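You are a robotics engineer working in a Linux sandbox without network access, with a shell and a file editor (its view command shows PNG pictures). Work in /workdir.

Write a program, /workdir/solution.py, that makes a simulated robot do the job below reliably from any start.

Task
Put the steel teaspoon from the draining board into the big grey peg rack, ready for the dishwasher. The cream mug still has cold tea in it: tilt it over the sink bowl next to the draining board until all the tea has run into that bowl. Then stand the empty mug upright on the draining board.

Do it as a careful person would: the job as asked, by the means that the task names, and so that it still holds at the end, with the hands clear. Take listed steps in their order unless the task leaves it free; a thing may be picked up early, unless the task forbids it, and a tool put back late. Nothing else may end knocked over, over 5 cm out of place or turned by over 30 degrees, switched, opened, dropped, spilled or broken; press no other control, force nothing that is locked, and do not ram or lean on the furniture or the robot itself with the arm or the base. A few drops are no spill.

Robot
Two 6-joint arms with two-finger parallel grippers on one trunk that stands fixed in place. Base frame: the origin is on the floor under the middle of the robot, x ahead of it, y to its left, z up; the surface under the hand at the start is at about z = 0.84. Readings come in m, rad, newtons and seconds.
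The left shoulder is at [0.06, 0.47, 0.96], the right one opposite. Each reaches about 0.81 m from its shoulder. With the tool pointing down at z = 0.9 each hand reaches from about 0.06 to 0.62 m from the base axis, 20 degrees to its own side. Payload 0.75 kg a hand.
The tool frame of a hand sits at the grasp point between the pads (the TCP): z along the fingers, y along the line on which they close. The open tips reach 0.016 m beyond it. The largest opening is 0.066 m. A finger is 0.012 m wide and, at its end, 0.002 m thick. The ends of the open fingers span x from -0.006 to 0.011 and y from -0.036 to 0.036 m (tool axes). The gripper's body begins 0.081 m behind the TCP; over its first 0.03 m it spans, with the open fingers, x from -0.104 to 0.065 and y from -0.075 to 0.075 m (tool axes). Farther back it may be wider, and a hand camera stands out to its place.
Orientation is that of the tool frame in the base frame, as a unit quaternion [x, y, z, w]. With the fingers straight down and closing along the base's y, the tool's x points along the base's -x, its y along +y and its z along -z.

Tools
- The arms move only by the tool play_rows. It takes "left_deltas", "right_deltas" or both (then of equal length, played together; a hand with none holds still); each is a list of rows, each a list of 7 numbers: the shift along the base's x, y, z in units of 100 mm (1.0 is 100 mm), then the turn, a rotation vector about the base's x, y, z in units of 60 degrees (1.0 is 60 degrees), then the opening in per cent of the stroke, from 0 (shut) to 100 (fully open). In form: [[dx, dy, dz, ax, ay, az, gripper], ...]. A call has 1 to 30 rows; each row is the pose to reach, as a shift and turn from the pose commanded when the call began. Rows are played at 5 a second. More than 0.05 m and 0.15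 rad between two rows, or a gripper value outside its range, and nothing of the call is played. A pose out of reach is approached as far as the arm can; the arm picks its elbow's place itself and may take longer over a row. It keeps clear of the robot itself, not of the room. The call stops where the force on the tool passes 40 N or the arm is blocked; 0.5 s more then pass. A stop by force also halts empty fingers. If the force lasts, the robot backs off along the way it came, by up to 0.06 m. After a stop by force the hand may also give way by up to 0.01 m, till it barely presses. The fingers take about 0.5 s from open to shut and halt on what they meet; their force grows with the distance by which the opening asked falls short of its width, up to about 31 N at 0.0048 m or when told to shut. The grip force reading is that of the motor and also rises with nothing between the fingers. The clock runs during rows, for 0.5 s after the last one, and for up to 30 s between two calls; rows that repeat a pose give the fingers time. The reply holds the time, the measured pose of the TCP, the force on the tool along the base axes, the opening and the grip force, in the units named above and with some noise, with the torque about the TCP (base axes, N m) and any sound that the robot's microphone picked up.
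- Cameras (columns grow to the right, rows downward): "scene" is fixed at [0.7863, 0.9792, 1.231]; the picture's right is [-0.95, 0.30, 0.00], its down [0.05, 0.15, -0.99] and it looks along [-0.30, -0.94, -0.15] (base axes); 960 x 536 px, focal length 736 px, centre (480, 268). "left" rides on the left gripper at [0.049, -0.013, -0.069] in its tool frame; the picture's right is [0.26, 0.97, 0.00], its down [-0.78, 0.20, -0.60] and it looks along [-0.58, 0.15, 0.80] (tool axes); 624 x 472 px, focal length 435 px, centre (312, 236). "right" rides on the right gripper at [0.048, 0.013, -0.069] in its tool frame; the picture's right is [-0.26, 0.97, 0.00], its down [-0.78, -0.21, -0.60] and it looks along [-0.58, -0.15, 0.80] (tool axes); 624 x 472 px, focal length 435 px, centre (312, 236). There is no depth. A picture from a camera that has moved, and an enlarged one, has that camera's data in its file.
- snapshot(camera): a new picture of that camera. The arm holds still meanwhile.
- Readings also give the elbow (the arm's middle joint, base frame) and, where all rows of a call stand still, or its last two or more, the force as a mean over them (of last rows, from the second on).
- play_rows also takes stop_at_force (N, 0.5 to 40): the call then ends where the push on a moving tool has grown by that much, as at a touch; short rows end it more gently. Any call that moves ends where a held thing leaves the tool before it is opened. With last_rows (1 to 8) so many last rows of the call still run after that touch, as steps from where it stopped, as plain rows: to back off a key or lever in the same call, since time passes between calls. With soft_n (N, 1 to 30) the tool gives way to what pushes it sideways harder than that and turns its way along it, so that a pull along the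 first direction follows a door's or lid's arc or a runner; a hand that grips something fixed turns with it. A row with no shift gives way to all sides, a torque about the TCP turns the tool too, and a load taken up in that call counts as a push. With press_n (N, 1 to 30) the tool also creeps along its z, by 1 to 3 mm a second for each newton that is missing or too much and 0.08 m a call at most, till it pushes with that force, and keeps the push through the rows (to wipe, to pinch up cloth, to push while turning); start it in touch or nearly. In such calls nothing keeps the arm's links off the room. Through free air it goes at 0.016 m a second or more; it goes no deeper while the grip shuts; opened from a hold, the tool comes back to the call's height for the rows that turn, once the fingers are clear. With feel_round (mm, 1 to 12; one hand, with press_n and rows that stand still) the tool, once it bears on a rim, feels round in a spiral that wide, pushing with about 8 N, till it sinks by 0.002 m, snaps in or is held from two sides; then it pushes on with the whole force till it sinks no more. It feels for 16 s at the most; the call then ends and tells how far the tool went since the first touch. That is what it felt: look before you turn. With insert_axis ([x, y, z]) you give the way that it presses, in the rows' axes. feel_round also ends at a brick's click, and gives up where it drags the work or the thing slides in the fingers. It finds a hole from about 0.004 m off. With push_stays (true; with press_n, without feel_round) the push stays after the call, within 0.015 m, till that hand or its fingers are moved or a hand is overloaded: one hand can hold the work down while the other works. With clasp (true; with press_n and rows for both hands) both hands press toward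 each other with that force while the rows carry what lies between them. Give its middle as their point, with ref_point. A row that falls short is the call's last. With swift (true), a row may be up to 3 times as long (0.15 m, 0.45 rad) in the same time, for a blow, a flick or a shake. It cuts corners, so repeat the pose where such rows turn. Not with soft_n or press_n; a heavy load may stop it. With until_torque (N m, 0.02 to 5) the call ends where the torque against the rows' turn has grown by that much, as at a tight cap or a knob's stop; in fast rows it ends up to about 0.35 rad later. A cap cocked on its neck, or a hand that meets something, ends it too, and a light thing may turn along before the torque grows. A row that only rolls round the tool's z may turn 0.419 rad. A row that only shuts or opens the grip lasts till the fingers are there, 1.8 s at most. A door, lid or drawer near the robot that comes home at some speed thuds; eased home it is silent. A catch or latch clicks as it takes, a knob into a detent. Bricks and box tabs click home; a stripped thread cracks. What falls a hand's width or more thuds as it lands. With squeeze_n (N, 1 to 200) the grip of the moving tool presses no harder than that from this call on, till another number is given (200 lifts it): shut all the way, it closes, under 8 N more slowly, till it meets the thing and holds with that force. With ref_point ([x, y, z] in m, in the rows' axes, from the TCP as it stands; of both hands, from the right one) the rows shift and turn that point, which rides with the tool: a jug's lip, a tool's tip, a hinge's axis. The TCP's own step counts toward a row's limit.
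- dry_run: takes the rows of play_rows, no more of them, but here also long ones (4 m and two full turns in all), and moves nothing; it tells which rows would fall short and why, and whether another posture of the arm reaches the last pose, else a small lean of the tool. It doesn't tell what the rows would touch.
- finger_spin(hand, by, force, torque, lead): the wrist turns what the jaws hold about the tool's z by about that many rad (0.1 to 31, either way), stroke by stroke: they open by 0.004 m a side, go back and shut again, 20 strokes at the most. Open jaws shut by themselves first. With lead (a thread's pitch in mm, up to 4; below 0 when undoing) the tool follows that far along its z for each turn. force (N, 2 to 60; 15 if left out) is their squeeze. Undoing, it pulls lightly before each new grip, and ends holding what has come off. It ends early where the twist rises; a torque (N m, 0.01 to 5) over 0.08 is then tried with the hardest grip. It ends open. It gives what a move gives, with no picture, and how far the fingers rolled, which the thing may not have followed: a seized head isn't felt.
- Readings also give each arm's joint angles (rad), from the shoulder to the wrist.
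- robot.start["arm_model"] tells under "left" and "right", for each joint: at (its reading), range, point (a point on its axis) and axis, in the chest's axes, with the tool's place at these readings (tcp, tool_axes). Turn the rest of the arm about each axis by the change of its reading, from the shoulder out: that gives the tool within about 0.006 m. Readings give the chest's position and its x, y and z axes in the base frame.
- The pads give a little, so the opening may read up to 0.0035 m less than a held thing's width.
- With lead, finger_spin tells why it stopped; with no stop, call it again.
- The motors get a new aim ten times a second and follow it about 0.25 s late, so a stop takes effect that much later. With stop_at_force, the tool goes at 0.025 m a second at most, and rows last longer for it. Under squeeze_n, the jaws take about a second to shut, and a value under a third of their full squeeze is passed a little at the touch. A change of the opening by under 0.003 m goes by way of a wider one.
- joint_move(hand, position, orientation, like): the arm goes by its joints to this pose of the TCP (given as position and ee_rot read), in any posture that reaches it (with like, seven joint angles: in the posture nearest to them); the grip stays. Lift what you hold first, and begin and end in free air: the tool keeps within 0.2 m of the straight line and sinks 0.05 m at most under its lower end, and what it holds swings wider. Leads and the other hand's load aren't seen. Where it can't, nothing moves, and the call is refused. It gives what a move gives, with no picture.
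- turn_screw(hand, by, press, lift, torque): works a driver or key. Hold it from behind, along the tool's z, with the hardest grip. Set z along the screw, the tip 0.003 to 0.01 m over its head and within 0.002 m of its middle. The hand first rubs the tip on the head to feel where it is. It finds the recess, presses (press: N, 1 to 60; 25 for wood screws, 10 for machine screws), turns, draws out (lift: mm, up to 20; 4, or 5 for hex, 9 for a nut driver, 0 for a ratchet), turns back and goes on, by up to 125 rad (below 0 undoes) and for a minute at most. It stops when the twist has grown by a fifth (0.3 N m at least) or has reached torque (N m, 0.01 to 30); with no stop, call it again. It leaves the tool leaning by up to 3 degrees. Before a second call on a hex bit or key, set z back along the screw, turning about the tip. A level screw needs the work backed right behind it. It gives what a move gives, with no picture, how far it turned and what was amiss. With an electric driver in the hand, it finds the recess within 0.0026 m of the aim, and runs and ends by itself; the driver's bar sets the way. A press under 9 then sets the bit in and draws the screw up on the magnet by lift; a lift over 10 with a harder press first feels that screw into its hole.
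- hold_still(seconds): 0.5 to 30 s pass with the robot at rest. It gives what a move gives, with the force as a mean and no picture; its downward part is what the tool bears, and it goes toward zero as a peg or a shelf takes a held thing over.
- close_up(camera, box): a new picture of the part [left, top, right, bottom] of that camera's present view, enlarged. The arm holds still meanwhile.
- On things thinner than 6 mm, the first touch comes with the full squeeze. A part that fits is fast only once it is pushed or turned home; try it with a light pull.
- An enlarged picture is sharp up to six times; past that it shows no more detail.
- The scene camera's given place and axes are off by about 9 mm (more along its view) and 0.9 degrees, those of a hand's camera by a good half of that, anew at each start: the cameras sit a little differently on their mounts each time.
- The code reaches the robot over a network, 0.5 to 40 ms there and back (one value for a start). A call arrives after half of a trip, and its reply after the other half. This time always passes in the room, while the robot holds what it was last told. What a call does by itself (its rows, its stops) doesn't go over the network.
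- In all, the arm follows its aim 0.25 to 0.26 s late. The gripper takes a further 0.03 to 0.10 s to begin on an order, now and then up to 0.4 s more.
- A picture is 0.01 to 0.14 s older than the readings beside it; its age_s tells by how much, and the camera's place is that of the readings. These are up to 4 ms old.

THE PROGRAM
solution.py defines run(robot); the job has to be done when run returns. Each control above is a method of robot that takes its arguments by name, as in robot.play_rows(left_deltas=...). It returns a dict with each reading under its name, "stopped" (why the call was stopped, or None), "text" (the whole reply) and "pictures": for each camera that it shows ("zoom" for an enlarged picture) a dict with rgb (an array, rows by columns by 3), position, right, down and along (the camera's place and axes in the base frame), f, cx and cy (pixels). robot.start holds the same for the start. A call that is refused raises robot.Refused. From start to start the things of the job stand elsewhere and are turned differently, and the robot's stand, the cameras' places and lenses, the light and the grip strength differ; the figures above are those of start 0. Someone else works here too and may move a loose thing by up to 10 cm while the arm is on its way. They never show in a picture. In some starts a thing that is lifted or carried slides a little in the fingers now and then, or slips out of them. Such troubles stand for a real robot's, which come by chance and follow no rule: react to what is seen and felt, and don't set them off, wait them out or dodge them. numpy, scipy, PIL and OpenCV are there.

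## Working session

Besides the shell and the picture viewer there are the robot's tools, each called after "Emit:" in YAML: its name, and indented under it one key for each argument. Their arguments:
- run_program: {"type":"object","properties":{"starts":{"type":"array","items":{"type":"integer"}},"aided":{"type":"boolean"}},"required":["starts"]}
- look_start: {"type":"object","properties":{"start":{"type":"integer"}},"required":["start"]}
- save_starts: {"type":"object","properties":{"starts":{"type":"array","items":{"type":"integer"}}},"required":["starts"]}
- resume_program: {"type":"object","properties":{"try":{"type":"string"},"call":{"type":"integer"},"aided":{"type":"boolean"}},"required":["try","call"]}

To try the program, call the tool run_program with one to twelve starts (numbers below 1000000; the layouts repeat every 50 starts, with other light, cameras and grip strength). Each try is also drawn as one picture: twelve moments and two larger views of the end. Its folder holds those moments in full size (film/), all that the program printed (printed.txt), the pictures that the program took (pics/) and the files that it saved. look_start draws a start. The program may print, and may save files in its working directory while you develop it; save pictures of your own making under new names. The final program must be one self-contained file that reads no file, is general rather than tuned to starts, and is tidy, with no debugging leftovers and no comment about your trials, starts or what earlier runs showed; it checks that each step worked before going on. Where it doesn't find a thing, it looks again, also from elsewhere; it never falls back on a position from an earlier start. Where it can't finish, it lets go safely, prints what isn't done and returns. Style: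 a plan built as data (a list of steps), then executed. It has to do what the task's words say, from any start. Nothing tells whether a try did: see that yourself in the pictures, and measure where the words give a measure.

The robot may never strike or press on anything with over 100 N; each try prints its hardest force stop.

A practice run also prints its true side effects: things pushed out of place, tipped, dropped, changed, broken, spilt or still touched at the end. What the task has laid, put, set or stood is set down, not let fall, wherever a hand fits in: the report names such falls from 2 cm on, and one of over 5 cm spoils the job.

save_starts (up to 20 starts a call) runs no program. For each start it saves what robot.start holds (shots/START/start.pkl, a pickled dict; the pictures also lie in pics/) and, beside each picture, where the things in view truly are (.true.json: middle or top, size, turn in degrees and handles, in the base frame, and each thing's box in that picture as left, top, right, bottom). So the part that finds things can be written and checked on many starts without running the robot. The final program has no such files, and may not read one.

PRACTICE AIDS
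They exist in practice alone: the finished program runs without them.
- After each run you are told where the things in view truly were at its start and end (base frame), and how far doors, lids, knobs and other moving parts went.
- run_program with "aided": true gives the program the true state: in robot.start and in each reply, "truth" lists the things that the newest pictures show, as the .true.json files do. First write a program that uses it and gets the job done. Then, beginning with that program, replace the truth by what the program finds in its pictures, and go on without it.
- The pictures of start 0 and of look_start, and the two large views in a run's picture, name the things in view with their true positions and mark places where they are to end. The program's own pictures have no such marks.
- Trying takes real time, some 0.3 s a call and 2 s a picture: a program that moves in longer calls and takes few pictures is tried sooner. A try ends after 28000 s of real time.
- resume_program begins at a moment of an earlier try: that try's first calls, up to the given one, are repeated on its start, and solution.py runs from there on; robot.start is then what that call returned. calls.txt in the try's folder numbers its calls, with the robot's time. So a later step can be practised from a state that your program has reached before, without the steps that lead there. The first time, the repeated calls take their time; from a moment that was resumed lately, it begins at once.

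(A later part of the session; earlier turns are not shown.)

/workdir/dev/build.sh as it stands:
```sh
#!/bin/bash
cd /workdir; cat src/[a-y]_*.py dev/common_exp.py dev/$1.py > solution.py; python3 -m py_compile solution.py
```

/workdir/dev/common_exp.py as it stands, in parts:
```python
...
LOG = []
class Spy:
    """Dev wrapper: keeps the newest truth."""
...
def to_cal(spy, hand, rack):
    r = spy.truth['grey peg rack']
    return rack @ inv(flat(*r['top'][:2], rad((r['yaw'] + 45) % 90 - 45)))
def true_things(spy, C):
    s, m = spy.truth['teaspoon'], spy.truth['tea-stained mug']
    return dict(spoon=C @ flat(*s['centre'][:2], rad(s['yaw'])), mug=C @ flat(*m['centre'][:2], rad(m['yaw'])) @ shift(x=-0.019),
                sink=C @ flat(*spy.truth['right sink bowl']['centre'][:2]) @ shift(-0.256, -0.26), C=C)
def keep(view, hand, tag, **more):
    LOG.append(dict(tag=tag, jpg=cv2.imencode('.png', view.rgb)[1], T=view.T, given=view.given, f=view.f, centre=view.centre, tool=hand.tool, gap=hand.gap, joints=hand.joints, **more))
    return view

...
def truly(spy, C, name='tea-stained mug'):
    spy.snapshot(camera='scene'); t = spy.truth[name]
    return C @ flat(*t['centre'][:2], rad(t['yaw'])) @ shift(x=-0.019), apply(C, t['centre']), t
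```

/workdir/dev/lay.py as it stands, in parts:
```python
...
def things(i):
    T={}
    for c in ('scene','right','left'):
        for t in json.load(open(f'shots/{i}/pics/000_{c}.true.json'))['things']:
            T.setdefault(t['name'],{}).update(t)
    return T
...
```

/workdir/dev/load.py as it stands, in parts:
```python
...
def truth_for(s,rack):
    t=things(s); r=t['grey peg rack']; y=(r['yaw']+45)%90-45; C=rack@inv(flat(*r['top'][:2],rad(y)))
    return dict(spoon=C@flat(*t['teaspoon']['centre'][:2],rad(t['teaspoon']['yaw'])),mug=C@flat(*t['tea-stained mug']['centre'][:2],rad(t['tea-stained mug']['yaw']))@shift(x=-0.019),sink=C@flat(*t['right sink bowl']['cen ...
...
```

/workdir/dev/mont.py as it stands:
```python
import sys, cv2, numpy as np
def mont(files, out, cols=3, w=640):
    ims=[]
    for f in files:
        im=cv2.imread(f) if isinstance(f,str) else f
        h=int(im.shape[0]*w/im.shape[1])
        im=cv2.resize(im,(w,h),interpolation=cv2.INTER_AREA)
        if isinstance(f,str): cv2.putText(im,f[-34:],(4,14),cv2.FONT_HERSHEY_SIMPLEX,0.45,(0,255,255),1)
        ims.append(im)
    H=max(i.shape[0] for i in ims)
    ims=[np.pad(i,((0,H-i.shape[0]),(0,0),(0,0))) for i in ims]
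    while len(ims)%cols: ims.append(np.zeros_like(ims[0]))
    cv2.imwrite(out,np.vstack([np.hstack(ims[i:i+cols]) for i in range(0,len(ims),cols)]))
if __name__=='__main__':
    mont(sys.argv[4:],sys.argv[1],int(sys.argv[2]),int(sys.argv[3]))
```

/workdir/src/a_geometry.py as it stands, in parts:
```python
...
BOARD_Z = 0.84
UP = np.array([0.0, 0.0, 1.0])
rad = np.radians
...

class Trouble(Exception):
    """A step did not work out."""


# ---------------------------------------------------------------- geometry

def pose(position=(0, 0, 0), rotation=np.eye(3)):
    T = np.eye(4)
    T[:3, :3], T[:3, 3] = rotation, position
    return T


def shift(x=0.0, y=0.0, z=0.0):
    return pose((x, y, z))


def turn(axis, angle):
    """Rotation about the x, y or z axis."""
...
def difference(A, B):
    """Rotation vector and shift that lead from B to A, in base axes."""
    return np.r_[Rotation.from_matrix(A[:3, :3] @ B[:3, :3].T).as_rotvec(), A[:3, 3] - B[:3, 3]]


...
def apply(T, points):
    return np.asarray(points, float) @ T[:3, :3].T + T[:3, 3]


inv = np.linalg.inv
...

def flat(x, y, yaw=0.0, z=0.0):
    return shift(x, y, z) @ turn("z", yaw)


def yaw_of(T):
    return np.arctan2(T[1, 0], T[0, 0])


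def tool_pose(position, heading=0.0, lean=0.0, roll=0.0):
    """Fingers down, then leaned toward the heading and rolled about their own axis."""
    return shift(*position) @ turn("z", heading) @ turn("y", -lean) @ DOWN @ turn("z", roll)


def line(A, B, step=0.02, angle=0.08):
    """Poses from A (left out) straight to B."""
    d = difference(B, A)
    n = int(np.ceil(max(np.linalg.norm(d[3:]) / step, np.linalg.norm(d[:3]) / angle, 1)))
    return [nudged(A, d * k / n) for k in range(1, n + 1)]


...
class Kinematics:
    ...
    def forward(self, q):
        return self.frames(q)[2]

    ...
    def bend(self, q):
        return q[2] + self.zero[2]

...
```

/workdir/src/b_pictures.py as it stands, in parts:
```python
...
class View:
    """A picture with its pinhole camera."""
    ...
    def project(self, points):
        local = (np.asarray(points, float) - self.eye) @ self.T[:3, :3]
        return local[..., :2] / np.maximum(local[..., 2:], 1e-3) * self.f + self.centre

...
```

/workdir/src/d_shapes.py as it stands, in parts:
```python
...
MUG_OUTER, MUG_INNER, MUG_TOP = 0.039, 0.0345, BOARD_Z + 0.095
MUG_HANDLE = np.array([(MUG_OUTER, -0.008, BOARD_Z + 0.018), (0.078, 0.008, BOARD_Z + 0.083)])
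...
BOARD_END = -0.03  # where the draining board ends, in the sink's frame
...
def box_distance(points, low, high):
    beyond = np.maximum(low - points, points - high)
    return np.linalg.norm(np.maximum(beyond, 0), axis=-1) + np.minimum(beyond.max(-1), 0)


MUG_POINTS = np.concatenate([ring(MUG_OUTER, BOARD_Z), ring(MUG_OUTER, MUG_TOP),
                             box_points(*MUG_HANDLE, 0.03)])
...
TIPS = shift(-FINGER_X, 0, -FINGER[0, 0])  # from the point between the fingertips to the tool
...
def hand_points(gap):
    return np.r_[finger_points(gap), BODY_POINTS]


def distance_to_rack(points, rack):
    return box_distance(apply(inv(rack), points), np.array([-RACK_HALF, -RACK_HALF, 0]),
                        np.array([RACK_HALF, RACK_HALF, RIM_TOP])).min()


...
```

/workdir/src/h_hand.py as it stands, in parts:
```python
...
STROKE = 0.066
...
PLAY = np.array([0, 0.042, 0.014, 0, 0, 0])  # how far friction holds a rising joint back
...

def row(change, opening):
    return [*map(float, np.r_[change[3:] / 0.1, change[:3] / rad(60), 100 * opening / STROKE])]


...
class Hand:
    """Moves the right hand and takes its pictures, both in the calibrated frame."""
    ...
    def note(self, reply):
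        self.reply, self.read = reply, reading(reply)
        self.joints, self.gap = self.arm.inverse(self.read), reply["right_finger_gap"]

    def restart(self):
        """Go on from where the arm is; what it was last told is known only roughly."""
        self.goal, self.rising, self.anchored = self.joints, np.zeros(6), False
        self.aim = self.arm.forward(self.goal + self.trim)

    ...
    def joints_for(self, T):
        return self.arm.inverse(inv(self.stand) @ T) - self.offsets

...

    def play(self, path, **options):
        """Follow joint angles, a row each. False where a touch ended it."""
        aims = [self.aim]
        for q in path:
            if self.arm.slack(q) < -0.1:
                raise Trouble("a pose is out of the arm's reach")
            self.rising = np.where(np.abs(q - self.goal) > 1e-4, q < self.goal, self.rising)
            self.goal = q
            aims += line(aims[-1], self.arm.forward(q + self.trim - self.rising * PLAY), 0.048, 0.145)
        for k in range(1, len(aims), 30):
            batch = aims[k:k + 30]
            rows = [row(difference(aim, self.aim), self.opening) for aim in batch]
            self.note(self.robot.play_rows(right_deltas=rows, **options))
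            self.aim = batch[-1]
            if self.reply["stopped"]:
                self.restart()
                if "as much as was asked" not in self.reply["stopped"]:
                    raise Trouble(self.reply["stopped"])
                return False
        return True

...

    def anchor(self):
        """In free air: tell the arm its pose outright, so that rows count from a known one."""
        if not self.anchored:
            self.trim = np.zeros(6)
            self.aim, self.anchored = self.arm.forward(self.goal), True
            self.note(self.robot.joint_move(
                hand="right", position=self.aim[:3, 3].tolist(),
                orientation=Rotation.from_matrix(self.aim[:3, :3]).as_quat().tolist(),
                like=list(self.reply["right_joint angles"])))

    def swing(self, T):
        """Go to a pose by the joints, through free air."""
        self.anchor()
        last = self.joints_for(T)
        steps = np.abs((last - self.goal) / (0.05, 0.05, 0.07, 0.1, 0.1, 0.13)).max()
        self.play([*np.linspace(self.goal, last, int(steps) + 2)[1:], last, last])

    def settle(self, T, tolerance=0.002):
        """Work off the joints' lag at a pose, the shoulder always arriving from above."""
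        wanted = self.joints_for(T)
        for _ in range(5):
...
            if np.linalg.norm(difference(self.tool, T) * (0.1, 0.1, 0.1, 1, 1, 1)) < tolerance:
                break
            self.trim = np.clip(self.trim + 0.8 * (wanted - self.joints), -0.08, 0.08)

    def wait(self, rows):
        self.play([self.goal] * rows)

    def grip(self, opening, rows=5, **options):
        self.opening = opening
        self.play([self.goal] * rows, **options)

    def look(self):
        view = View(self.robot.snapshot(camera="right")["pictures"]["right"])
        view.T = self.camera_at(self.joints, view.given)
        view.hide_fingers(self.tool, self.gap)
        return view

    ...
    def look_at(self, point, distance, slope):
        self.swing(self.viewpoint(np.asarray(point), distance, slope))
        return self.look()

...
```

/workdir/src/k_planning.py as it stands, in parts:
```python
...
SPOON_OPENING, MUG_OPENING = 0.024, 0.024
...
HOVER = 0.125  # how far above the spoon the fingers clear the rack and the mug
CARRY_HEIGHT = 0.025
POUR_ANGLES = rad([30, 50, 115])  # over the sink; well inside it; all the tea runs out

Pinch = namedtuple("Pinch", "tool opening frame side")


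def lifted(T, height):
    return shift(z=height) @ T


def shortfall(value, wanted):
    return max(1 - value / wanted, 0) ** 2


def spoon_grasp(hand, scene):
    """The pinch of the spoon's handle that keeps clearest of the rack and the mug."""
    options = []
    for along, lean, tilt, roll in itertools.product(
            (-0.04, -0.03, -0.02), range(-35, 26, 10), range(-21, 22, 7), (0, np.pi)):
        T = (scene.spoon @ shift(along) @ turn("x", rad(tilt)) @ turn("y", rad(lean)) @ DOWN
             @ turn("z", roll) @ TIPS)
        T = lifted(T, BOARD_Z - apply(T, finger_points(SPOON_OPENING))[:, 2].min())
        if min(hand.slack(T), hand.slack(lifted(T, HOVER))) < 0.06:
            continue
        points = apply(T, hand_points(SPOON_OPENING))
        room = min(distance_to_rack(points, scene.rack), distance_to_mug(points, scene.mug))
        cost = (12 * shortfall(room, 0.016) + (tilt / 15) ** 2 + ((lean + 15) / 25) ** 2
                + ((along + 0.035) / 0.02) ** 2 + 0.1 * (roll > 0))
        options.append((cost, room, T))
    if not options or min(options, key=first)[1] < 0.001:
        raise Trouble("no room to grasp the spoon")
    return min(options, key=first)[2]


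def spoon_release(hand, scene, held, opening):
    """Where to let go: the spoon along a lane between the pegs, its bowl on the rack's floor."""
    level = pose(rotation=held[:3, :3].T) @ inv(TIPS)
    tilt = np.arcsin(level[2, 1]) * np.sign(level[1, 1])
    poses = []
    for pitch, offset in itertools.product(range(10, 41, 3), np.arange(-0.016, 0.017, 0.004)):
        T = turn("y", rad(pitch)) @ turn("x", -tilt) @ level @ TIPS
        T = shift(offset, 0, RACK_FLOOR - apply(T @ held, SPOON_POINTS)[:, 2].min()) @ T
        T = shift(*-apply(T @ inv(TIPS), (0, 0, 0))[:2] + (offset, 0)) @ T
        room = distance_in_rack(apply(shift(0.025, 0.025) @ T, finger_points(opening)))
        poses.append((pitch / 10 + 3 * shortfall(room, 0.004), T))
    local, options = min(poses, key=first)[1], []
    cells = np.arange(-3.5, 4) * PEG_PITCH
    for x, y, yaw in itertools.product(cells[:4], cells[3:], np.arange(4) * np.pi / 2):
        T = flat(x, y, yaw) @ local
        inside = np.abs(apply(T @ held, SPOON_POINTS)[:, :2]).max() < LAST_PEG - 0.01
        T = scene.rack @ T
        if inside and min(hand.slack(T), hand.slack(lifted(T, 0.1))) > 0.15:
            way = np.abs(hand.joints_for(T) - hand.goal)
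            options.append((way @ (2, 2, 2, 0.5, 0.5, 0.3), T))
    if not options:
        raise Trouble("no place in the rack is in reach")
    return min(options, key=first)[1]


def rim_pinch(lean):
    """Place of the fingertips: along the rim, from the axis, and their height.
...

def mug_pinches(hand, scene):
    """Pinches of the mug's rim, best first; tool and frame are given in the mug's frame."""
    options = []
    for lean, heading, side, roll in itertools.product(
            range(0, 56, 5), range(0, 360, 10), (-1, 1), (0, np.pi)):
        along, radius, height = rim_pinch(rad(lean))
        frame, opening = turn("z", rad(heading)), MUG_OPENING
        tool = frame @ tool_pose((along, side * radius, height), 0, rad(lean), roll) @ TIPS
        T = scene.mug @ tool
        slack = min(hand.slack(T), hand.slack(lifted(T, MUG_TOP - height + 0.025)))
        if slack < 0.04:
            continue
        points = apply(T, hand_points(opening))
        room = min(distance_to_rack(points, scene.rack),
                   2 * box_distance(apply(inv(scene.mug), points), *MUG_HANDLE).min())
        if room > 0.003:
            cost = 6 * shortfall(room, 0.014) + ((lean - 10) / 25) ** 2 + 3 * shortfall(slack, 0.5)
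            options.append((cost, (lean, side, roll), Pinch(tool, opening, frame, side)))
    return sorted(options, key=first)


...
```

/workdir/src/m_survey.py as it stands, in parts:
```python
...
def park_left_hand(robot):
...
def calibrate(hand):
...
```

Emit:
run_program:
  starts: [0,2,5,7]
  aided: true

```text
start 0: the program ran to its end; ended at 128 s after 82 calls; force stops 0; side effects: none; picture: runs/019_start0/film.png
truly, at the start (base frame, m): teaspoon middle [0.387, -0.077, 0.846], turned 5.0 degrees; grey peg rack top [0.624, -0.416, 0.852], turned -90.0 degrees; tea-stained mug middle [0.569, -0.076, 0.887], turned 75.0 degrees; right sink bowl middle [0.604, 0.239, 0.69], turned -90.0 degrees; draining board top [0.59, -0.35, 0.84], turned -90.0 degrees; grey peg rack middle [0.624, -0.416, 0.891], turned -90.0 degrees
truly, at the end (base frame, m): grey peg rack top [0.623, -0.416, 0.852], turned -90.0 degrees; tea-stained mug middle [0.566, -0.075, 0.887], turned 73.0 degrees; right sink bowl middle [0.604, 0.239, 0.69], turned -90.0 degrees; grey peg rack middle [0.623, -0.416, 0.891], turned -90.0 degrees; green-backed sponge middle [0.938, -0.035, 1.025]; steel wool scourer middle [0.935, -0.008, 1.049], turned -90.0 degrees; worn yellow sponge middle [0.932, 0.026, 0.862]
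7.1/6 4.7/6 0.6/7 -1.5/9 -1.5/10
low 0,0,0 z6 t1 g23.8 F11 | shut 0,1,0 z6 t1 g7.5 F12 | up3 0,1,-1 z43 t2 g7.5 F9 | up 0,0,0 z158 t2 g7.5 F7 | over 1,-2,2 z98 t12 g7.5 F17 | in 1,-2,0 z29 t11 g7.5 F11 | racked [0.853, 0.867] 0
bend 0.75 down 0,0,0 z47 t0 g24.1 F6 | shut 0,-1,-1 z47 t0 g6.5 F7 | up 1,0,-1 z75 t1 g6.5 F13 | b 0,0,-1 z79 t1 g6.5 F22 | a 1,-1,-2 z77 t1 g6.5 F29 | b 0,0,-1 z77 t1 g6.5 F23 | a 1,-1,-1 z77 t1 g6.5 F29 | b 0,0,-1 z78 t1 g6.5 F22 | a 1,-1,-1 z78 t1 g6.5 F30 |

start 2: the program ran to its end; ended at 134 s after 83 calls; force stops 0; side effects: none; picture: runs/019_start2/film.png
truly, at the start (base frame, m): teaspoon middle [0.33, -0.082, 0.846], turned -68.0 degrees; grey peg rack top [0.556, -0.416, 0.852], turned -90.0 degrees; tea-stained mug middle [0.54, -0.094, 0.887], turned 92.0 degrees; right sink bowl middle [0.554, 0.239, 0.69], turned -90.0 degrees; draining board top [0.54, -0.35, 0.84], turned -90.0 degrees; grey peg rack middle [0.556, -0.416, 0.891], turned -90.0 degrees
truly, at the end (base frame, m): teaspoon middle [0.529, -0.326, 0.86], turned -89.0 degrees; grey peg rack top [0.556, -0.416, 0.852], turned -90.0 degrees; tea-stained mug middle [0.541, -0.083, 0.887], turned 100.0 degrees; right sink bowl middle [0.554, 0.239, 0.69], turned -90.0 degrees; grey peg rack middle [0.556, -0.416, 0.891], turned -90.0 degrees; green-backed sponge middle [0.888, -0.035, 1.025]; steel wool scourer middle [0.885, -0.008, 1.049], turned -90.0 degrees; worn yellow sponge middle [0.882, 0.026, 0.862]
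5.8/4 3.4/6 0.9/6 -1.8/8 -1.9/13
low 0,0,0 z6 t1 g23.7 F16 | shut 0,-3,0 z6 t1 g7.5 F15 | up3 0,-3,0 z39 t1 g7.5 F8 | up 0,-3,0 z155 t1 g7.5 F26 | over 0,-3,0 z101 t10 g7.5 F6 | in 3,-3,-1 z30 t12 g7.2 F10 | racked [0.852, 0.868] 5
bend 1.02 down 0,0,0 z47 t0 g24.0 F6 | shut -1,1,-1 z48 t1 g5.1 F10 | up -1,1,-1 z73 t1 g4.8 F13 | b -2,1,1 z78 t3 g4.5 F22 | a -6,1,3 z77 t11 g3.6 F21 | b -7,2,6 z75 t13 g3.6 F21 | a -7,2,5 z76 t13 g3.6 F24 | b -7,2,5 z75 t12 g3.6 F22 | a -7,2,6 z74 t13 g3.6 F25 |

start 5: the program ran to its end; ended at 123 s after 83 calls; force stops 0; side effects: none; picture: runs/019_start5/film.png
truly, at the start (base frame, m): teaspoon middle [0.32, -0.109, 0.847], turned -90.0 degrees; grey peg rack top [0.534, -0.433, 0.852], turned -90.0 degrees; tea-stained mug middle [0.417, -0.083, 0.887], turned 18.0 degrees; right sink bowl middle [0.554, 0.239, 0.69], turned -90.0 degrees; draining board top [0.54, -0.35, 0.84], turned -90.0 degrees; grey peg rack middle [0.534, -0.433, 0.891], turned -90.0 degrees
truly, at the end (base frame, m): teaspoon middle [0.504, -0.354, 0.86], turned -99.0 degrees; tea-stained mug middle [0.414, -0.082, 0.887], turned 17.0 degrees; right sink bowl middle [0.554, 0.239, 0.69], turned -90.0 degrees; draining board top [0.54, -0.35, 0.84], turned -90.0 degrees; grey peg rack middle [0.534, -0.434, 0.891], turned -90.0 degrees
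3.0/5 0.7/4 -0.1/9 -0.1/14 -0.1/15
low 0,0,0 z7 t0 g24.6 F19 | shut -2,3,0 z8 t26 g2.9 F15 | up3 -2,-1,1 z37 t70 g1.0 F9 | up -2,-2,1 z150 t71 g1.0 F9 | over -2,-2,1 z103 t86 g1.0 F8 | TROUBLE stopped in row 7 (right hand): the held thing left the tool; the commanded pose is now the measured one 1.2
bend 1.29 down 0,0,0 z47 t0 g24.0 F7 | shut 0,0,0 z47 t0 g5.8 F11 | up 1,0,0 z74 t1 g5.8 F14 | b 1,1,0 z77 t1 g5.8 F24 | a 1,1,0 z74 t1 g5.8 F25 | b 0,0,-1 z76 t1 g5.8 F25 | a 0,1,0 z75 t1 g5.8 F25 | b 0,0,0 z76 t1 g5.8 F25 | a 0,0,0 z75 t1 g5.8 F25 |

start 7: the program crashed; ended at 78 s after 52 calls; force stops 0; side effects: none; picture: runs/019_start7/film.png
truly, at the start (base frame, m): teaspoon middle [0.395, 0.0, 0.846], turned -18.0 degrees; grey peg rack top [0.631, -0.366, 0.852], turned -90.0 degrees; tea-stained mug middle [0.576, -0.035, 0.887], turned -30.0 degrees; right sink bowl middle [0.604, 0.289, 0.69], turned -90.0 degrees; draining board top [0.59, -0.3, 0.84], turned -90.0 degrees
truly, at the end (base frame, m): teaspoon middle [0.56, -0.282, 0.86], turned -89.0 degrees; grey peg rack top [0.631, -0.366, 0.852], turned -90.0 degrees; tea-stained mug middle [0.576, -0.035, 0.887], turned -30.0 degrees; right sink bowl middle [0.604, 0.289, 0.69], turned -90.0 degrees; draining board top [0.59, -0.3, 0.84], turned -90.0 degrees; grey peg rack middle [0.631, -0.366, 0.891], turned -90.0 degrees; lower wire basket middle [0.858, -0.422, 1.112], turned -90.0 degrees
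4.0/5 0.1/4 -1.2/5 -2.2/10 -2.2/17
low 0,0,0 z6 t1 g24.6 F22 | shut 0,2,0 z6 t6 g7.4 F14 | up3 0,2,0 z36 t6 g7.4 F9 | up 0,2,0 z154 t6 g7.4 F20 | over 2,3,-1 z99 t10 g7.4 F28 | in 1,3,0 z31 t11 g7.4 F8 | TROUBLE a pose is out of the arm's reach 0.73
Traceback (most recent call last):
  File "solution.py", line 952, in run
    hand.slide(lifted(R, 0.14), 0.008); hand.grip(STROKE, 2)
    ~~~~~~~~~~^^^^^^^^^^^^^^^^^^^^^^^^
  File "solution.py", line 545, in slide
    return self.follow(line(self.target, T, step, angle), **options)
           ~~~~~~~~~~~^^^^^^^^^^^^^^^^^^^^^^^^^^^^^^^^^^^^^^^^^^^^^^
  File "solution.py", line 541, in follow
    return self.play([self.joints_for(T) for T in poses], **options)
           ~~~~~~~~~^^^^^^^^^^^^^^^^^^^^^^^^^^^^^^^^^^^^^^^^^^^^^^^^
  File "solution.py", line 524, in play
    raise Trouble("a pose is out of the arm's reach")
<run_path>.Trouble: a pose is out of the arm's reach

During handling of the above exception, another exception occurred:

Traceback (most recent call last):
  File "solution.py", line 956, in run
    print('TROUBLE', e, hand.arm.bend(hand.joints).round(2)); hand.grip(0.016, 2); hand.slide(lifted(hand.target, 0.12))
                                                                                   ~~~~~~~~~~^^^^^^^^^^^^^^^^^^^^^^^^^^^
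  File "solution.py", line 545, in slide
    return self.follow(line(self.target, T, step, angle), **options)
           ~~~~~~~~~~~^^^^^^^^^^^^^^^^^^^^^^^^^^^^^^^^^^^^^^^^^^^^^^
  File "solution.py", line 541, in follow
    return self.play([self.joints_for(T) for T in poses], **options)
           ~~~~~~~~~^^^^^^^^^^^^^^^^^^^^^^^^^^^^^^^^^^^^^^^^^^^^^^^^
  File "solution.py", line 524, in play
    raise Trouble("a pose is out of the arm's reach")
<run_path>.Trouble: a pose is out of the arm's reach
```

```bash
cd /workdir; python3 - <<'E'
s=open('src/a_geometry.py').read()
s=s.replace('''class Trouble(Exception):
    """A step did not work out."""
''','''class Trouble(Exception):
    """A step did not work out."""


class Slipped(Trouble):
    """The held thing left the fingers."""
''').replace('''def flat(x, y''','''def lifted(T, height):
    return shift(z=height) @ T


def flat(x, y''')
open('src/a_geometry.py','w').write(s)

s=open('src/h_hand.py').read()
s=s.replace("STRETCHED = 0.7  # with the elbow bent less than this, friction can read as a blow","STRETCHED = 1.0  # with the elbow bent less than this, the joints' friction can read as a blow")
old=s[s.index('    def play(self'):s.index('    def anchor(self')]
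new='''    def bend(self, T):
        return self.arm.bend(self.joints_for(T))

    def send(self, path):
        """Play joint angles, a row each; gives why that was stopped, or None."""
        if min(map(self.arm.slack, path)) < -0.1:
            raise Trouble("a pose is out of the arm's reach")
        aims = [self.aim]
        for q in path:
            self.rising = np.where(np.abs(q - self.goal) > 1e-4, q < self.goal, self.rising)
            self.goal = q
            aims += line(aims[-1], self.arm.forward(q + self.trim - self.rising * PLAY), 0.048, 0.145)
        for k in range(1, len(aims), 30):
            batch = aims[k:k + 30]
            rows = [row(difference(aim, self.aim), self.opening) for aim in batch]
            self.note(self.robot.play_rows(right_deltas=rows))
            self.aim = batch[-1]
            if self.reply["stopped"]:
                self.restart()
                return self.reply["stopped"]
        return None

    def play(self, path, stops=0):
        """Follow joint angles. Through free air, so many stops of the stretched arm are passed."""
        while why := self.send(path):
            if "left the tool" in why:
                raise Slipped(why)
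            if not stops or "limit" not in why or self.arm.bend(self.joints) > STRETCHED:
                raise Trouble(why)
            reached = np.linalg.norm(np.array(path) - self.joints, axis=1).argmin()
            path, stops = path[min(reached + 2, len(path) - 1):], stops - 1

    def follow(self, poses, stops=0):
        self.play([self.joints_for(T) for T in poses], stops)

    def slide(self, T, step=0.015):
        """Go straight to a pose."""
        self.follow(line(self.target, T, step))

    def touch_down(self, T):
        """Lower the tool toward a pose until it bears on something. False if it never does."""
        for step in line(self.target, T, 0.003):
            before = self.tool[2, 3]
            self.follow([step])
            lag = self.tool[2, 3] - step[2, 3]
            if lag > 0.009 or (lag > 0.0045 and before - self.tool[2, 3] < 0.0008):
                return True
        return False

'''
s=s.replace(old,new)
s=s.replace("self.play([*np.linspace(self.goal, last, int(steps) + 2)[1:], last, last])","self.play([*np.linspace(self.goal, last, int(steps) + 2)[1:], last, last], stops=2)")
s=s.replace("self.play([wanted - 0.4 * PLAY] * 2 + [wanted] * 3)","self.play([wanted - 0.4 * PLAY] * 2 + [wanted] * 3, stops=1)")
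s=s.replace('''    def grip(self, opening, rows=5, **options):
        self.opening = opening
        self.play([self.goal] * rows, **options)''','''    def grip(self, opening, rows=4):
        self.opening = opening
        self.wait(rows)''')
open('src/h_hand.py','w').write(s)

s=open('src/k_planning.py').read()
s=s.replace('''def lifted(T, height):
    return shift(z=height) @ T


''','')
s=s.replace("(-0.04, -0.03, -0.02), range(-35, 26, 10), range(-21, 22, 7)","(-0.04, -0.03, -0.02), range(-35, 26, 10), range(-20, 21, 5)")
s=s.replace("+ (tilt / 15) ** 2","+ (tilt / 9) ** 2").replace("((along + 0.035) / 0.02)","((along + 0.022) / 0.02)")
s=s.replace("hand.slack(lifted(T, 0.1))) > 0.15","hand.slack(lifted(T, HOVER))) > 0.3")
s=s.replace("POUR_ANGLES = rad([30, 50, 115])  # over the sink; well inside it; all the tea runs out","POUR_START, POUR_END = rad(50), rad(115)  # no tea runs yet; all of it runs out")
s=s.replace('Pinch = namedtuple("Pinch", "tool opening frame side")','Pinch = namedtuple("Pinch", "tool frame side lean")')
s=s[:s.index('def mug_pinches')]+'''def mug_pinches(hand, scene, leans):
    """Pinches of the mug's rim, best first; tool and frame are given in the mug's frame."""
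    options = []
    for lean, heading, side, roll in itertools.product(leans, range(0, 360, 10), (-1, 1), (0, np.pi)):
        along, radius, height = rim_pinch(rad(lean))
        frame = turn("z", rad(heading))
        tool = frame @ tool_pose((along, side * radius, height), 0, rad(lean), roll) @ TIPS
        T = scene.mug @ tool
        slack = min(hand.slack(T), hand.slack(lifted(T, MUG_HOVER)))
        if slack < 0.04:
            continue
        points = apply(T, hand_points(MUG_OPENING))
        room = min(distance_to_rack(points, scene.rack),
                   box_distance(apply(inv(scene.mug), points), *MUG_HANDLE).min())
        if room > 0.004:
            cost = (6 * shortfall(room, 0.014) + (lean / 25) ** 2 + shortfall(slack, 0.3)
                    + 25 * shortfall(hand.bend(lifted(T, CARRY_HEIGHT)), 1.1))
            options.append((cost, (lean, side, roll), Pinch(tool, frame, side, lean)))
    return sorted(options, key=first)


class Carrier:
    """Paths for the held mug. A state is (x, y, z, heading, tilt) of the lip opposite the fingers."""

    def __init__(self, hand, scene, pinch):
        self.hand, self.scene, self.pinch = hand, scene, pinch
        self.lip = pinch.frame @ shift(0, -pinch.side * MUG_OUTER, MUG_TOP)
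        self.grip = inv(self.lip) @ pinch.tool
        self.points = np.r_[hand_points(MUG_OPENING)[::3], apply(inv(pinch.tool), MUG_POINTS)]

    def upright(self, mug):
        """The state of the mug just lifted from a place."""
        lip = mug @ self.lip
        return np.r_[lip[:3, 3] + CARRY_HEIGHT * UP, yaw_of(lip), 0]

    def tool(self, state):
        x, y, z, heading, tilt = state
        return flat(x, y, heading, z) @ turn("x", self.pinch.side * tilt) @ self.grip

    def path(self, a, b, step=(0.012, 0.012, 0.012, 0.08, 0.07)):
        """Tool poses from state to state."""
        return [self.tool(state) for state in np.linspace(a, b, int(np.abs((b - a) / step).max()) + 2)]

    def strain(self, poses, room):
        """The cost of a path; infinite where it is out of reach or leaves less than this room."""
        joints = np.array([self.hand.joints_for(T) for T in poses])
        slack = min(map(self.hand.arm.slack, joints))
        if slack < 0.03 or np.abs(np.diff(joints, axis=0)).max() > 0.7:
            return np.inf
        points = np.concatenate([apply(T, self.points) for T in poses])
        if min(distance_to_rack(points, self.scene.rack), points[:, 2].min() - BOARD_Z) < room:
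            return np.inf
        return 25 * shortfall(min(map(self.hand.arm.bend, joints)), 1.1) + shortfall(slack, 0.3)

    def way(self, a, b):
        """The cost and the poses of a way between an upright state and another state."""
        if a[4] > b[4]:
            cost, poses = self.way(b, a)
            return cost, poses[::-1]
        nearest = a[3] + (b[3] - a[3] + np.pi) % (2 * np.pi) - np.pi
        options = []
        for heading in (nearest, nearest - np.copysign(2 * np.pi, nearest - a[3])):
            end = np.r_[b[:3], heading, b[4]]
            for moved, turned, tilted in ((0.5, 0.5, 0.25), (0.4, 0.9, 0.3), (0.3, 0.7, 0.7)):
                middle = a + (end - a) * (moved, moved, 0, turned, tilted)
                poses = self.path(a, middle) + self.path(middle, end)[1:]
                options.append((self.strain(poses, 0.006) + 0.01 * len(poses) + 0.3 * tilted, poses))
        return min(options, key=first)

    def pours(self):
        """Ways to tip the mug over the sink, best first: the cost, the first and the last state."""
        options = []
        for inside, heading in itertools.product((0.11, 0.09, 0.075, 0.06), rad(np.arange(0, 360, 15))):
            near, far = apply(self.scene.sink, np.outer((inside, max(inside, 0.09) + 0.02), (1, 1, 0)))
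            start = np.r_[near[:2], BOARD_Z + 0.085, heading, POUR_START]
            if self.hand.slack(self.tool(start)) < 0.05:
                continue
            for z in BOARD_Z + np.array([0.08, 0.1, 0.125, 0.15]):
                end = np.r_[far[:2], z, heading, POUR_END]
                cost = self.strain(self.path(start, end, (1, 1, 1, 1, 0.2)), 0.02)
                if cost < np.inf:
                    options.append((cost + 10 * shortfall(inside, 0.12) + 8 * (z - BOARD_Z), start, end))
                    break
        return sorted(options, key=first)

    def to_board(self, start):
        """The cost and the poses of a way to just above a near, free place on the draining board."""
        options, here = [], self.hand.joints_for(self.tool(start))
        for x, inset, yaw in itertools.product((0.085, 0.11, 0.15, 0.2), (0.06, 0.052, 0.045),
                                               rad(np.arange(0, 360, 15))):
            mug = self.scene.sink @ flat(x, BOARD_END - inset, yaw)
            T = mug @ self.pinch.tool
            slack = min(self.hand.slack(T), self.hand.slack(lifted(T, MUG_HOVER)))
            room = slack > 0.06 and distance_to_rack(apply(T, self.points), self.scene.rack)
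            if room > 0.004:
                cost = (8 * shortfall(room, 0.025) + shortfall(slack, 0.3) + 10 * x - 20 * inset
                        + 25 * shortfall(self.hand.bend(lifted(T, CARRY_HEIGHT)), 1.1))
                options.append((cost + 0.1 * np.abs(self.hand.joints_for(T) - here).sum(), mug))
        best = np.inf, None
        for k, (cost, mug) in enumerate(sorted(options, key=first)[:30]):
            if k >= 3 and best[0] < np.inf:
                break
            more, poses = self.way(start, self.upright(mug))
            best = min(best, (cost + more, poses), key=first)
        return best


def pouring_grasp(hand, scene):
    """The best pinch for pouring, with the way to the sink and the pour's first and last state."""
    pours, options = {}, []
    for cost, kind, pinch in mug_pinches(hand, scene, range(0, 26, 5))[:150]:
        if kind not in pours:
            pours[kind] = Carrier(hand, scene, pinch).pours()
        options += [(cost + more, pinch, start, end) for more, start, end in pours[kind][:3]]
    plans = []
    for cost, pinch, start, end in sorted(options, key=first)[:60]:
        carrier = Carrier(hand, scene, pinch)
        more, way = carrier.way(carrier.upright(scene.mug), start)
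        if more < np.inf and carrier.to_board(start)[0] < np.inf:
            plans.append((cost + more, carrier, way, start, end))
        if len(plans) == 6:
            break
    if not plans:
        raise Trouble("no way to hold the mug for pouring")
    return min(plans, key=first)[1:]


def fetching_grasp(hand, scene):
    """The best pinch and way for moving the mug to the near end of the draining board."""
    for _, _, pinch in mug_pinches(hand, scene, range(10, 61, 5))[:40]:
        carrier = Carrier(hand, scene, pinch)
        cost, way = carrier.to_board(carrier.upright(scene.mug))
        if cost < np.inf:
            return carrier, way
    raise Trouble("the mug is out of reach")
'''
s=s.replace("CARRY_HEIGHT = 0.025\n","MUG_HOVER, CARRY_HEIGHT = 0.055, 0.022\n")
open('src/k_planning.py','w').write(s)
E
cat > dev/t20.py <<'E'
exec(open('dev/load.py').read())
from types import SimpleNamespace as NS
for s in map(int,sys.argv[1:]) if sys.argv[1:] else range(40):
    R=type('R',(),dict(start=pickle.load(open(f'/workdir/shots/{s}/start.pkl','rb')))); h=Hand(R); h.offsets=rad([0,0,0,0,-2,0])
    r=things(s)['grey peg rack']; rack=flat(*r['top'][:2],rad((r['yaw']+45)%90-45)); t=truth_for(s,rack); sc=NS(rack=rack,spoon=t['spoon'],mug=t['mug'],sink=t['sink']@shift(-0.256,-0.26))
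    t0=time.time(); mb=lambda P: min(map(h.bend,P)); print(s,end=' ')
    try:
        T=spoon_grasp(h,sc); L=inv(sc.spoon)@T; print(f'sp tilt {np.degrees(np.arcsin(L[2,1])):.0f} x {(L@inv(TIPS))[0,3]:.3f}',end=' ')
        P=mug_pinches(h,sc,range(0,16,5))
        if not P or h.bend(lifted(sc.mug@P[0][2].tool,CARRY_HEIGHT))<0.85:
            c,w=fetching_grasp(h,sc); sc.mug=lifted(w[-1],-CARRY_HEIGHT)@inv(c.pinch.tool); print(f'FETCH lean {c.pinch.lean} b {mb(w):.2f} n{len(w)} to {(inv(sc.sink)@sc.mug)[:2,3].round(3)}',end=' ')
        c,w,a,b=pouring_grasp(h,sc); _,back=c.to_board(a); m=back[-1]@inv(c.pinch.tool)
    except Trouble as e: print(e); continue
    print(f"| lean {c.pinch.lean} b {h.bend(w[0]):.2f} way {mb(w):.2f} n{len(w)} pour {mb(c.path(a,b)):.2f} in {apply(inv(sc.sink),a[:3])[0]:.3f} z {b[2]:.2f} hd {np.degrees(a[3]):.0f} s{c.pinch.side} back {mb(back):.2f} {(inv(sc.sink)@m)[:2,3].round(3)} {time.time()-t0:.0f}s")
E
python3 dev/t20.py 0 1 2 3 4 5 7 13 16 24 29 35
```

```text
0 sp tilt 0 x -0.020 FETCH lean 35 b 0.99 n13 to [ 0.085 -0.082] | lean 25 b 1.31 way 0.93 n18 pour 0.94 in 0.075 z 0.92 hd 15 s1 back 0.94 [ 0.085 -0.082] 2s
1 sp tilt 0 x -0.020 FETCH lean 40 b 0.98 n13 to [ 0.085 -0.075] | lean 25 b 1.04 way 0.93 n31 pour 0.93 in 0.075 z 0.92 hd 90 s-1 back 0.93 [ 0.085 -0.09 ] 3s
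2 sp tilt 0 x -0.020 FETCH lean 25 b 0.96 n15 to [ 0.085 -0.082] | lean 10 b 1.26 way 0.97 n21 pour 0.97 in 0.075 z 0.92 hd 0 s1 back 0.97 [ 0.085 -0.082] 3s
3 sp tilt 0 x -0.030 FETCH lean 50 b 0.83 n13 to [ 0.085 -0.082] | lean 25 b 0.90 way 0.49 n22 pour 0.49 in 0.060 z 0.94 hd 15 s1 back 0.49 [ 0.085 -0.082] 2s
4 sp tilt 5 x -0.020 FETCH lean 60 b 0.72 n19 to [ 0.085 -0.082] | lean 25 b 0.98 way 0.49 n21 pour 0.49 in 0.060 z 0.94 hd 15 s1 back 0.49 [ 0.085 -0.082] 1s
5 sp tilt 10 x -0.040 | lean 10 b 1.13 way 0.97 n20 pour 0.97 in 0.075 z 0.92 hd 0 s1 back 0.97 [ 0.085 -0.09 ] 2s
7 sp tilt 0 x -0.020 FETCH lean 45 b 0.93 n13 to [ 0.085 -0.075] | lean 25 b 0.91 way 0.73 n31 pour 0.78 in 0.060 z 0.99 hd 105 s-1 back 0.78 [ 0.085 -0.075] 2s
13 sp tilt 0 x -0.020 | lean 5 b 1.11 way 0.79 n23 pour 1.04 in 0.090 z 0.92 hd 0 s1 back 1.04 [ 0.085 -0.082] 3s
16 sp tilt 0 x -0.020 FETCH lean 50 b 0.88 n13 to [ 0.085 -0.075] | lean 25 b 0.78 way 0.38 n26 pour 0.45 in 0.060 z 0.96 hd 90 s-1 back 0.48 [ 0.085 -0.075] 1s
24 sp tilt -10 x -0.020 FETCH lean 35 b 0.98 n9 to [ 0.085 -0.075] | lean 25 b 1.05 way 0.78 n20 pour 0.78 in 0.060 z 0.96 hd 15 s1 back 0.78 [ 0.085 -0.075] 2s
29 sp tilt -5 x -0.020 FETCH lean 50 b 0.79 n13 to [ 0.085 -0.075] | lean 25 b 1.13 way 0.78 n22 pour 0.78 in 0.060 z 0.92 hd 15 s1 back 0.78 [ 0.085 -0.082] 2s
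35 sp tilt 0 x -0.020 FETCH lean 55 b 0.82 n11 to [ 0.085 -0.075] | lean 25 b 0.78 way 0.38 n26 pour 0.44 in 0.060 z 0.96 hd 90 s-1 back 0.47 [ 0.085 -0.075] 1s
```

```bash
cd /workdir; cat > dev/e6.py <<'E'
def run(robot):
    spy = Spy(robot); hand = Hand(spy); ref = []; M = 'tea-stained mug'
    def say(tag, name=M, reset=False):
        _, c, t = truly(spy, C, name); p = apply(inv(hand.tool), c) * 1000
        if reset: ref[:] = [p]
        print(tag, ','.join(f'{x:.0f}' for x in p - ref[0]).replace('-0', '0'), f"z{1000 * c[2] - 840:.0f} t{t['tilt']} g{hand.gap * 1000:.1f} F{np.linalg.norm(hand.reply['right_contact_force']):.0f}", end=' | ')
    try:
        park_left_hand(spy)
        rack = calibrate(hand)
        C = to_cal(spy, hand, rack); sc = NS(rack=rack, **true_things(spy, C))
        car, way, a, b = pouring_grasp(hand, sc); T = sc.mug @ car.pinch.tool
        hand.swing(lifted(T, MUG_HOVER + 0.02)); hand.grip(MUG_OPENING, 2); hand.settle(lifted(T, 0.045)); keep(hand.look(), hand, 'hover', mug=sc.mug)
        hand.slide(T, 0.005); hand.settle(T); say('down', M, True)
        hand.grip(0, 6); say('shut'); keep(hand.look(), hand, 'shut', held=inv(car.pinch.tool))
        hand.slide(way[0], 0.005); hand.settle(way[0]); say('up')
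        hand.follow(way, 4); say('50')
        poses = car.path(a, b, (1, 1, 1, 1, rad(1.7)))
        for j in range(1, len(poses), 3):
            hand.follow(poses[j:j + 3], 4); v = keep(hand.look(), hand, f'pour{j}', held=inv(car.pinch.tool))
            p = spy.start['pictures']['scene']; u, w = View(p).project(a[:3]).astype(int); u, w = int(np.clip(u, 100, 860)), int(np.clip(w, 75, 461))
            spy.close_up(camera='scene', box=[u - 100, w - 75, u + 100, w + 75]); t = spy.truth[M]
            print(t['tilt'], f"F{np.linalg.norm(hand.reply['right_contact_force']):.0f}", hand.reply['text'].split('\n')[-1][:60] if 'ound' in hand.reply['text'] else '', end=' ')
        hand.wait(10); say('115')
        hand.follow(car.path(b, a), 4); say('b50'); _, way = car.to_board(a)
        hand.follow(way, 4); hand.settle(way[-1]); say('over'); keep(hand.look(), hand, 'over', held=inv(car.pinch.tool))
        print(hand.touch_down(lifted(way[-1], -CARRY_HEIGHT - 0.015)), end=' '); say('set')
        hand.grip(MUG_OPENING, 5)
        hand.slide(lifted(hand.target, MUG_HOVER + 0.01), 0.008); hand.grip(STROKE, 2); say('end')
        v = hand.look_at(apply(C, spy.truth[M]['centre']), 0.25, (0, 0)); keep(v, hand, 'empty', C=C, truth=dict(spy.truth[M]), rack=rack)
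    except Trouble as e:
        print('TROUBLE', e, hand.arm.bend(hand.joints).round(2))
    pickle.dump(dict(log=LOG), open('log.pkl', 'wb'))
E
dev/build.sh e6
```

```text
(no output)
```

Emit:
run_program:
  starts: [13]
  aided: true

```text
start 13: the program ran to its end; ended at 72 s after 39 calls; force stops 5, the hardest at 40 N; side effects: stained mug is still touched; picture: runs/020_start13/film.png
truly, at the start (base frame, m): teaspoon middle [0.327, -0.127, 0.845], turned -123.0 degrees; grey peg rack top [0.557, -0.466, 0.852], turned -90.0 degrees; tea-stained mug middle [0.465, -0.135, 0.887], turned 90.0 degrees; right sink bowl middle [0.554, 0.189, 0.69], turned -90.0 degrees; draining board top [0.54, -0.4, 0.84], turned -90.0 degrees; grey peg rack middle [0.557, -0.466, 0.891], turned -90.0 degrees; dishwasher start key middle [0.261, -0.59, 0.776], slid to -0.0 (shut 0.0, open 0.002); lower wire basket middle [0.808, -0.522, 1.112], turned -90.0 degrees
truly, at the end (base frame, m): teaspoon middle [0.327, -0.127, 0.845], turned -123.0 degrees; tea-stained mug middle [0.459, -0.026, 0.874], turned -90.0 degrees; right sink bowl middle [0.554, 0.189, 0.69], turned -90.0 degrees; worn yellow sponge middle [0.882, -0.024, 0.862]; green-backed sponge middle [0.887, -0.085, 1.025]; steel wool scourer middle [0.885, -0.058, 1.049], turned -90.0 degrees
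truly, parts that move: dishwasher start key slides from 0 (shut) to 2 (open) mm: -0 at the start, -0 to -0 on the way, -0 at the end
down 0,0,0 z47 t0 g23.6 F6 | shut -2,1,0 z47 t0 g4.2 F7 | up -2,1,-1 z70 t0 g4.2 F3 | TROUBLE stopped in row 3 (right hand): the force on the tool passed its limit at 40 N (the readings are from after the stop); the commanded pose is now the measured one 0.73
```

```bash
cd /workdir; tail -9 runs/020_start13/calls.txt; ls runs/020_start13/film; python3 dev/mont.py dev/m1.png 2 640 $(ls runs/020_start13/film/*.png | tail -4)
```

```text
31 57.7 s play_rows
32 59.2 s play_rows
33 59.2 s snapshot
34 65.9 s play_rows
35 67.7 s play_rows
36 68.9 s play_rows
37 69.9 s play_rows
38 71.0 s play_rows
39 72.1 s play_rows
00_0s.png
01_8s.png
02_16s.png
03_26s.png
04_34s.png
05_43s.png
06_54s.png
07_56s.png
08_59s.png
09_66s.png
10_71s.png
11_72s.png
```

View /workdir/dev/m1.png

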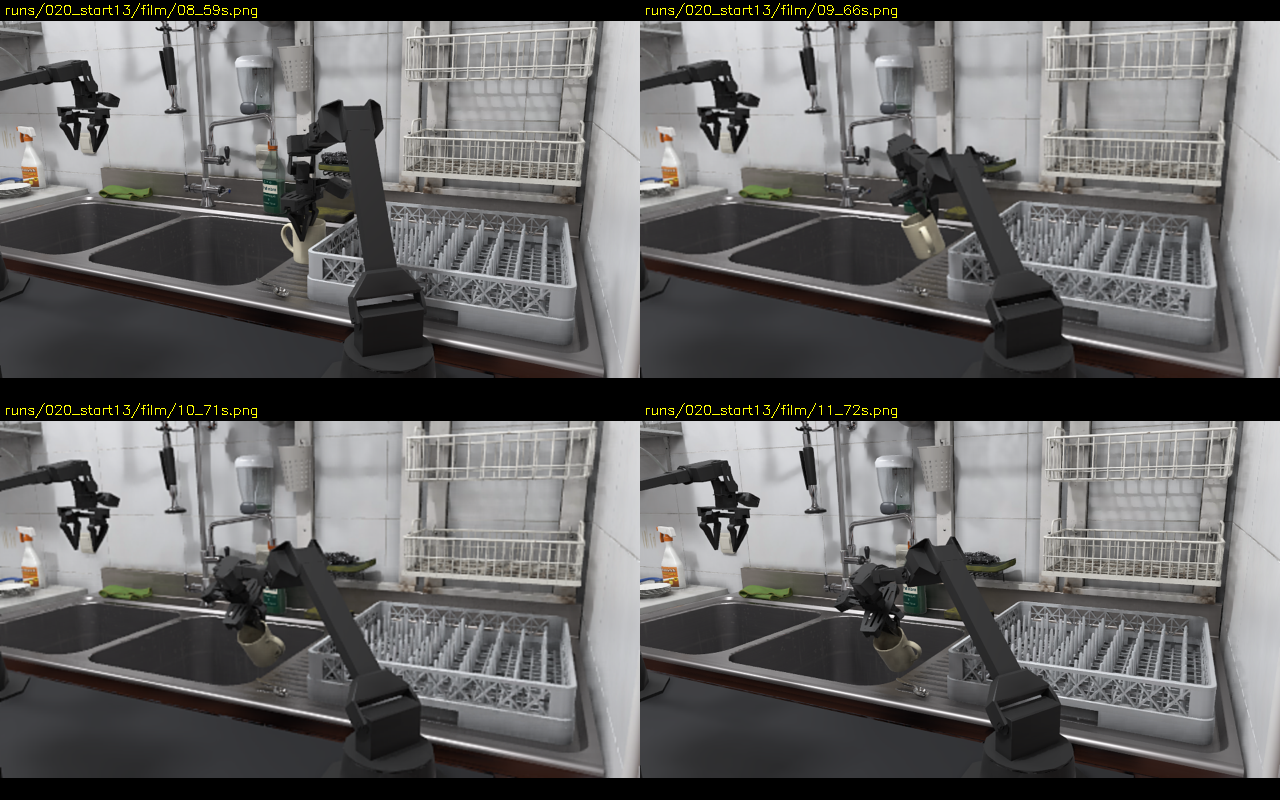

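```bash
cd /workdir; cat > dev/e7.py <<'E'
def run(robot):
    spy = Spy(robot); hand = Hand(spy); out = []
    park_left_hand(spy)
    rack = calibrate(hand)
    C = to_cal(spy, hand, rack); sc = NS(rack=rack, **true_things(spy, C))
    def at(bend, lean, z=0.22):
        d = np.sqrt(hand.arm.upper ** 2 + hand.arm.fore ** 2 + 2 * hand.arm.upper * hand.arm.fore * np.cos(bend))
        r = np.sqrt(d * d - z * z); b = rad(52)
        w = hand.arm.shoulder + (r * np.cos(b), r * np.sin(b), z)
        return tool_pose(w, b, rad(lean), np.pi / 2) @ shift(z=hand.arm.hand)
    def sweep(tag, lean):
        hand.slide(at(1.4, lean)); print('\n', tag, lean, end=': ')
        for b in (1.2, 1.0, 0.9, 0.8, 0.7, 0.8, 0.9, 1.0, 1.2, 1.4):
            try: hand.slide(at(b, lean), 0.008)
            except Trouble: print('STOP', end=' '); hand.anchor()
            F = np.array(hand.reply['right_contact_force']); print(f'{np.linalg.norm(F):.0f}', end=' ')
            out.append(dict(tag=tag, q=hand.joints, F=F, M=hand.reply['right_wrist_torque']))
    hand.swing(at(1.4, 0)); sweep('empty', 0); sweep('empty', 45)
    frame = flat(*sc.mug[:2, 3], rad(52 - 90)); T = frame @ tool_pose((0, 0.036, MUG_TOP - 0.035), 0, 0, 0) @ TIPS
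    T[:3, :3] = at(1, 0)[:3, :3]; T = T @ shift(*(inv(T) @ frame @ [0, 0.036, MUG_TOP - 0.035, 1])[:3]) @ TIPS
    hand.swing(lifted(T, MUG_HOVER + 0.02)); hand.grip(MUG_OPENING, 2); hand.settle(lifted(T, 0.045))
    hand.slide(T, 0.005); hand.settle(T); hand.grip(0, 6); hand.slide(lifted(T, 0.1)); print('\ngap', hand.gap)
    sweep('mug', 0); sweep('mug', 45)
    pickle.dump(dict(log=out), open('log.pkl', 'wb'))
E
dev/build.sh e7
```

```text
(no output)
```

Emit:
run_program:
  starts: [13]
  aided: true

```text
start 13: the program crashed; ended at 81 s after 46 calls; force stops 0; side effects: stained mug is still touched; picture: runs/021_start13/film.png
truly, at the start (base frame, m): teaspoon middle [0.327, -0.127, 0.845], turned -123.0 degrees; grey peg rack top [0.557, -0.466, 0.852], turned -90.0 degrees; tea-stained mug middle [0.465, -0.135, 0.887], turned 90.0 degrees; right sink bowl middle [0.554, 0.189, 0.69], turned -90.0 degrees; draining board top [0.54, -0.4, 0.84], turned -90.0 degrees; grey peg rack middle [0.557, -0.466, 0.891], turned -90.0 degrees; dishwasher start key middle [0.261, -0.59, 0.776], slid to -0.0 (shut 0.0, open 0.002); lower wire basket middle [0.808, -0.522, 1.112], turned -90.0 degrees
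truly, at the end (base frame, m): teaspoon middle [0.327, -0.127, 0.845], turned -123.0 degrees; tea-stained mug middle [0.464, -0.137, 0.888], turned 92.0 degrees; right sink bowl middle [0.554, 0.189, 0.69], turned -90.0 degrees; grey peg rack middle [0.557, -0.466, 0.891], turned -90.0 degrees; worn yellow sponge middle [0.882, -0.024, 0.862]; green-backed sponge middle [0.887, -0.085, 1.025]
truly, parts that move: dishwasher start key slides from 0 (shut) to 2 (open) mm: -0 at the start, -0 to -0 on the way, -0 at the end; swing spout turns from 0 (shut) to 125 (open) degrees: 0 at the start, 0 to 0 on the way, 0 at the end

 empty 0: 18 22 23 26 28 29 27 24 21 19 
 empty 45: 19 22 24 26 28 30 28 26 22 20 Traceback (most recent call last):
  File "<frozen runpy>", line 203, in _run_module_as_main
  File "<frozen runpy>", line 88, in _run_code
  File "solution.py", line 979, in run
    hand.slide(T, 0.005); hand.settle(T); hand.grip(0, 6); hand.slide(lifted(T, 0.1)); print('\ngap', hand.gap)
                                                           ~~~~~~~~~~^^^^^^^^^^^^^^^^
  File "solution.py", line 564, in slide
    self.follow(line(self.target, T, step))
    ~~~~~~~~~~~^^^^^^^^^^^^^^^^^^^^^^^^^^^^
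  File "solution.py", line 560, in follow
    self.play([self.joints_for(T) for T in poses], stops)
    ~~~~~~~~~^^^^^^^^^^^^^^^^^^^^^^^^^^^^^^^^^^^^^^^^^^^^
  File "solution.py", line 551, in play
    while why := self.send(path):
                 ~~~~~~~~~^^^^^^
  File "solution.py", line 533, in send
    raise Trouble("a pose is out of the arm's reach")
<run_path>.Trouble: a pose is out of the arm's reach
```

```bash
cd /workdir; sed -i 's/b = rad(52)/b = rad(64)/; s/rad(52 - 90)/rad(64 - 90)/; s/hand.slide(lifted(T, 0.1)); print/hand.slide(lifted(T, 0.04)); hand.slide(shift(-0.08, 0.06, 0.06) @ T); print/; s/sweep(.empty., 0); sweep(.empty., 45)/pass/' dev/e7.py; dev/build.sh e7
```

```text
(no output)
```

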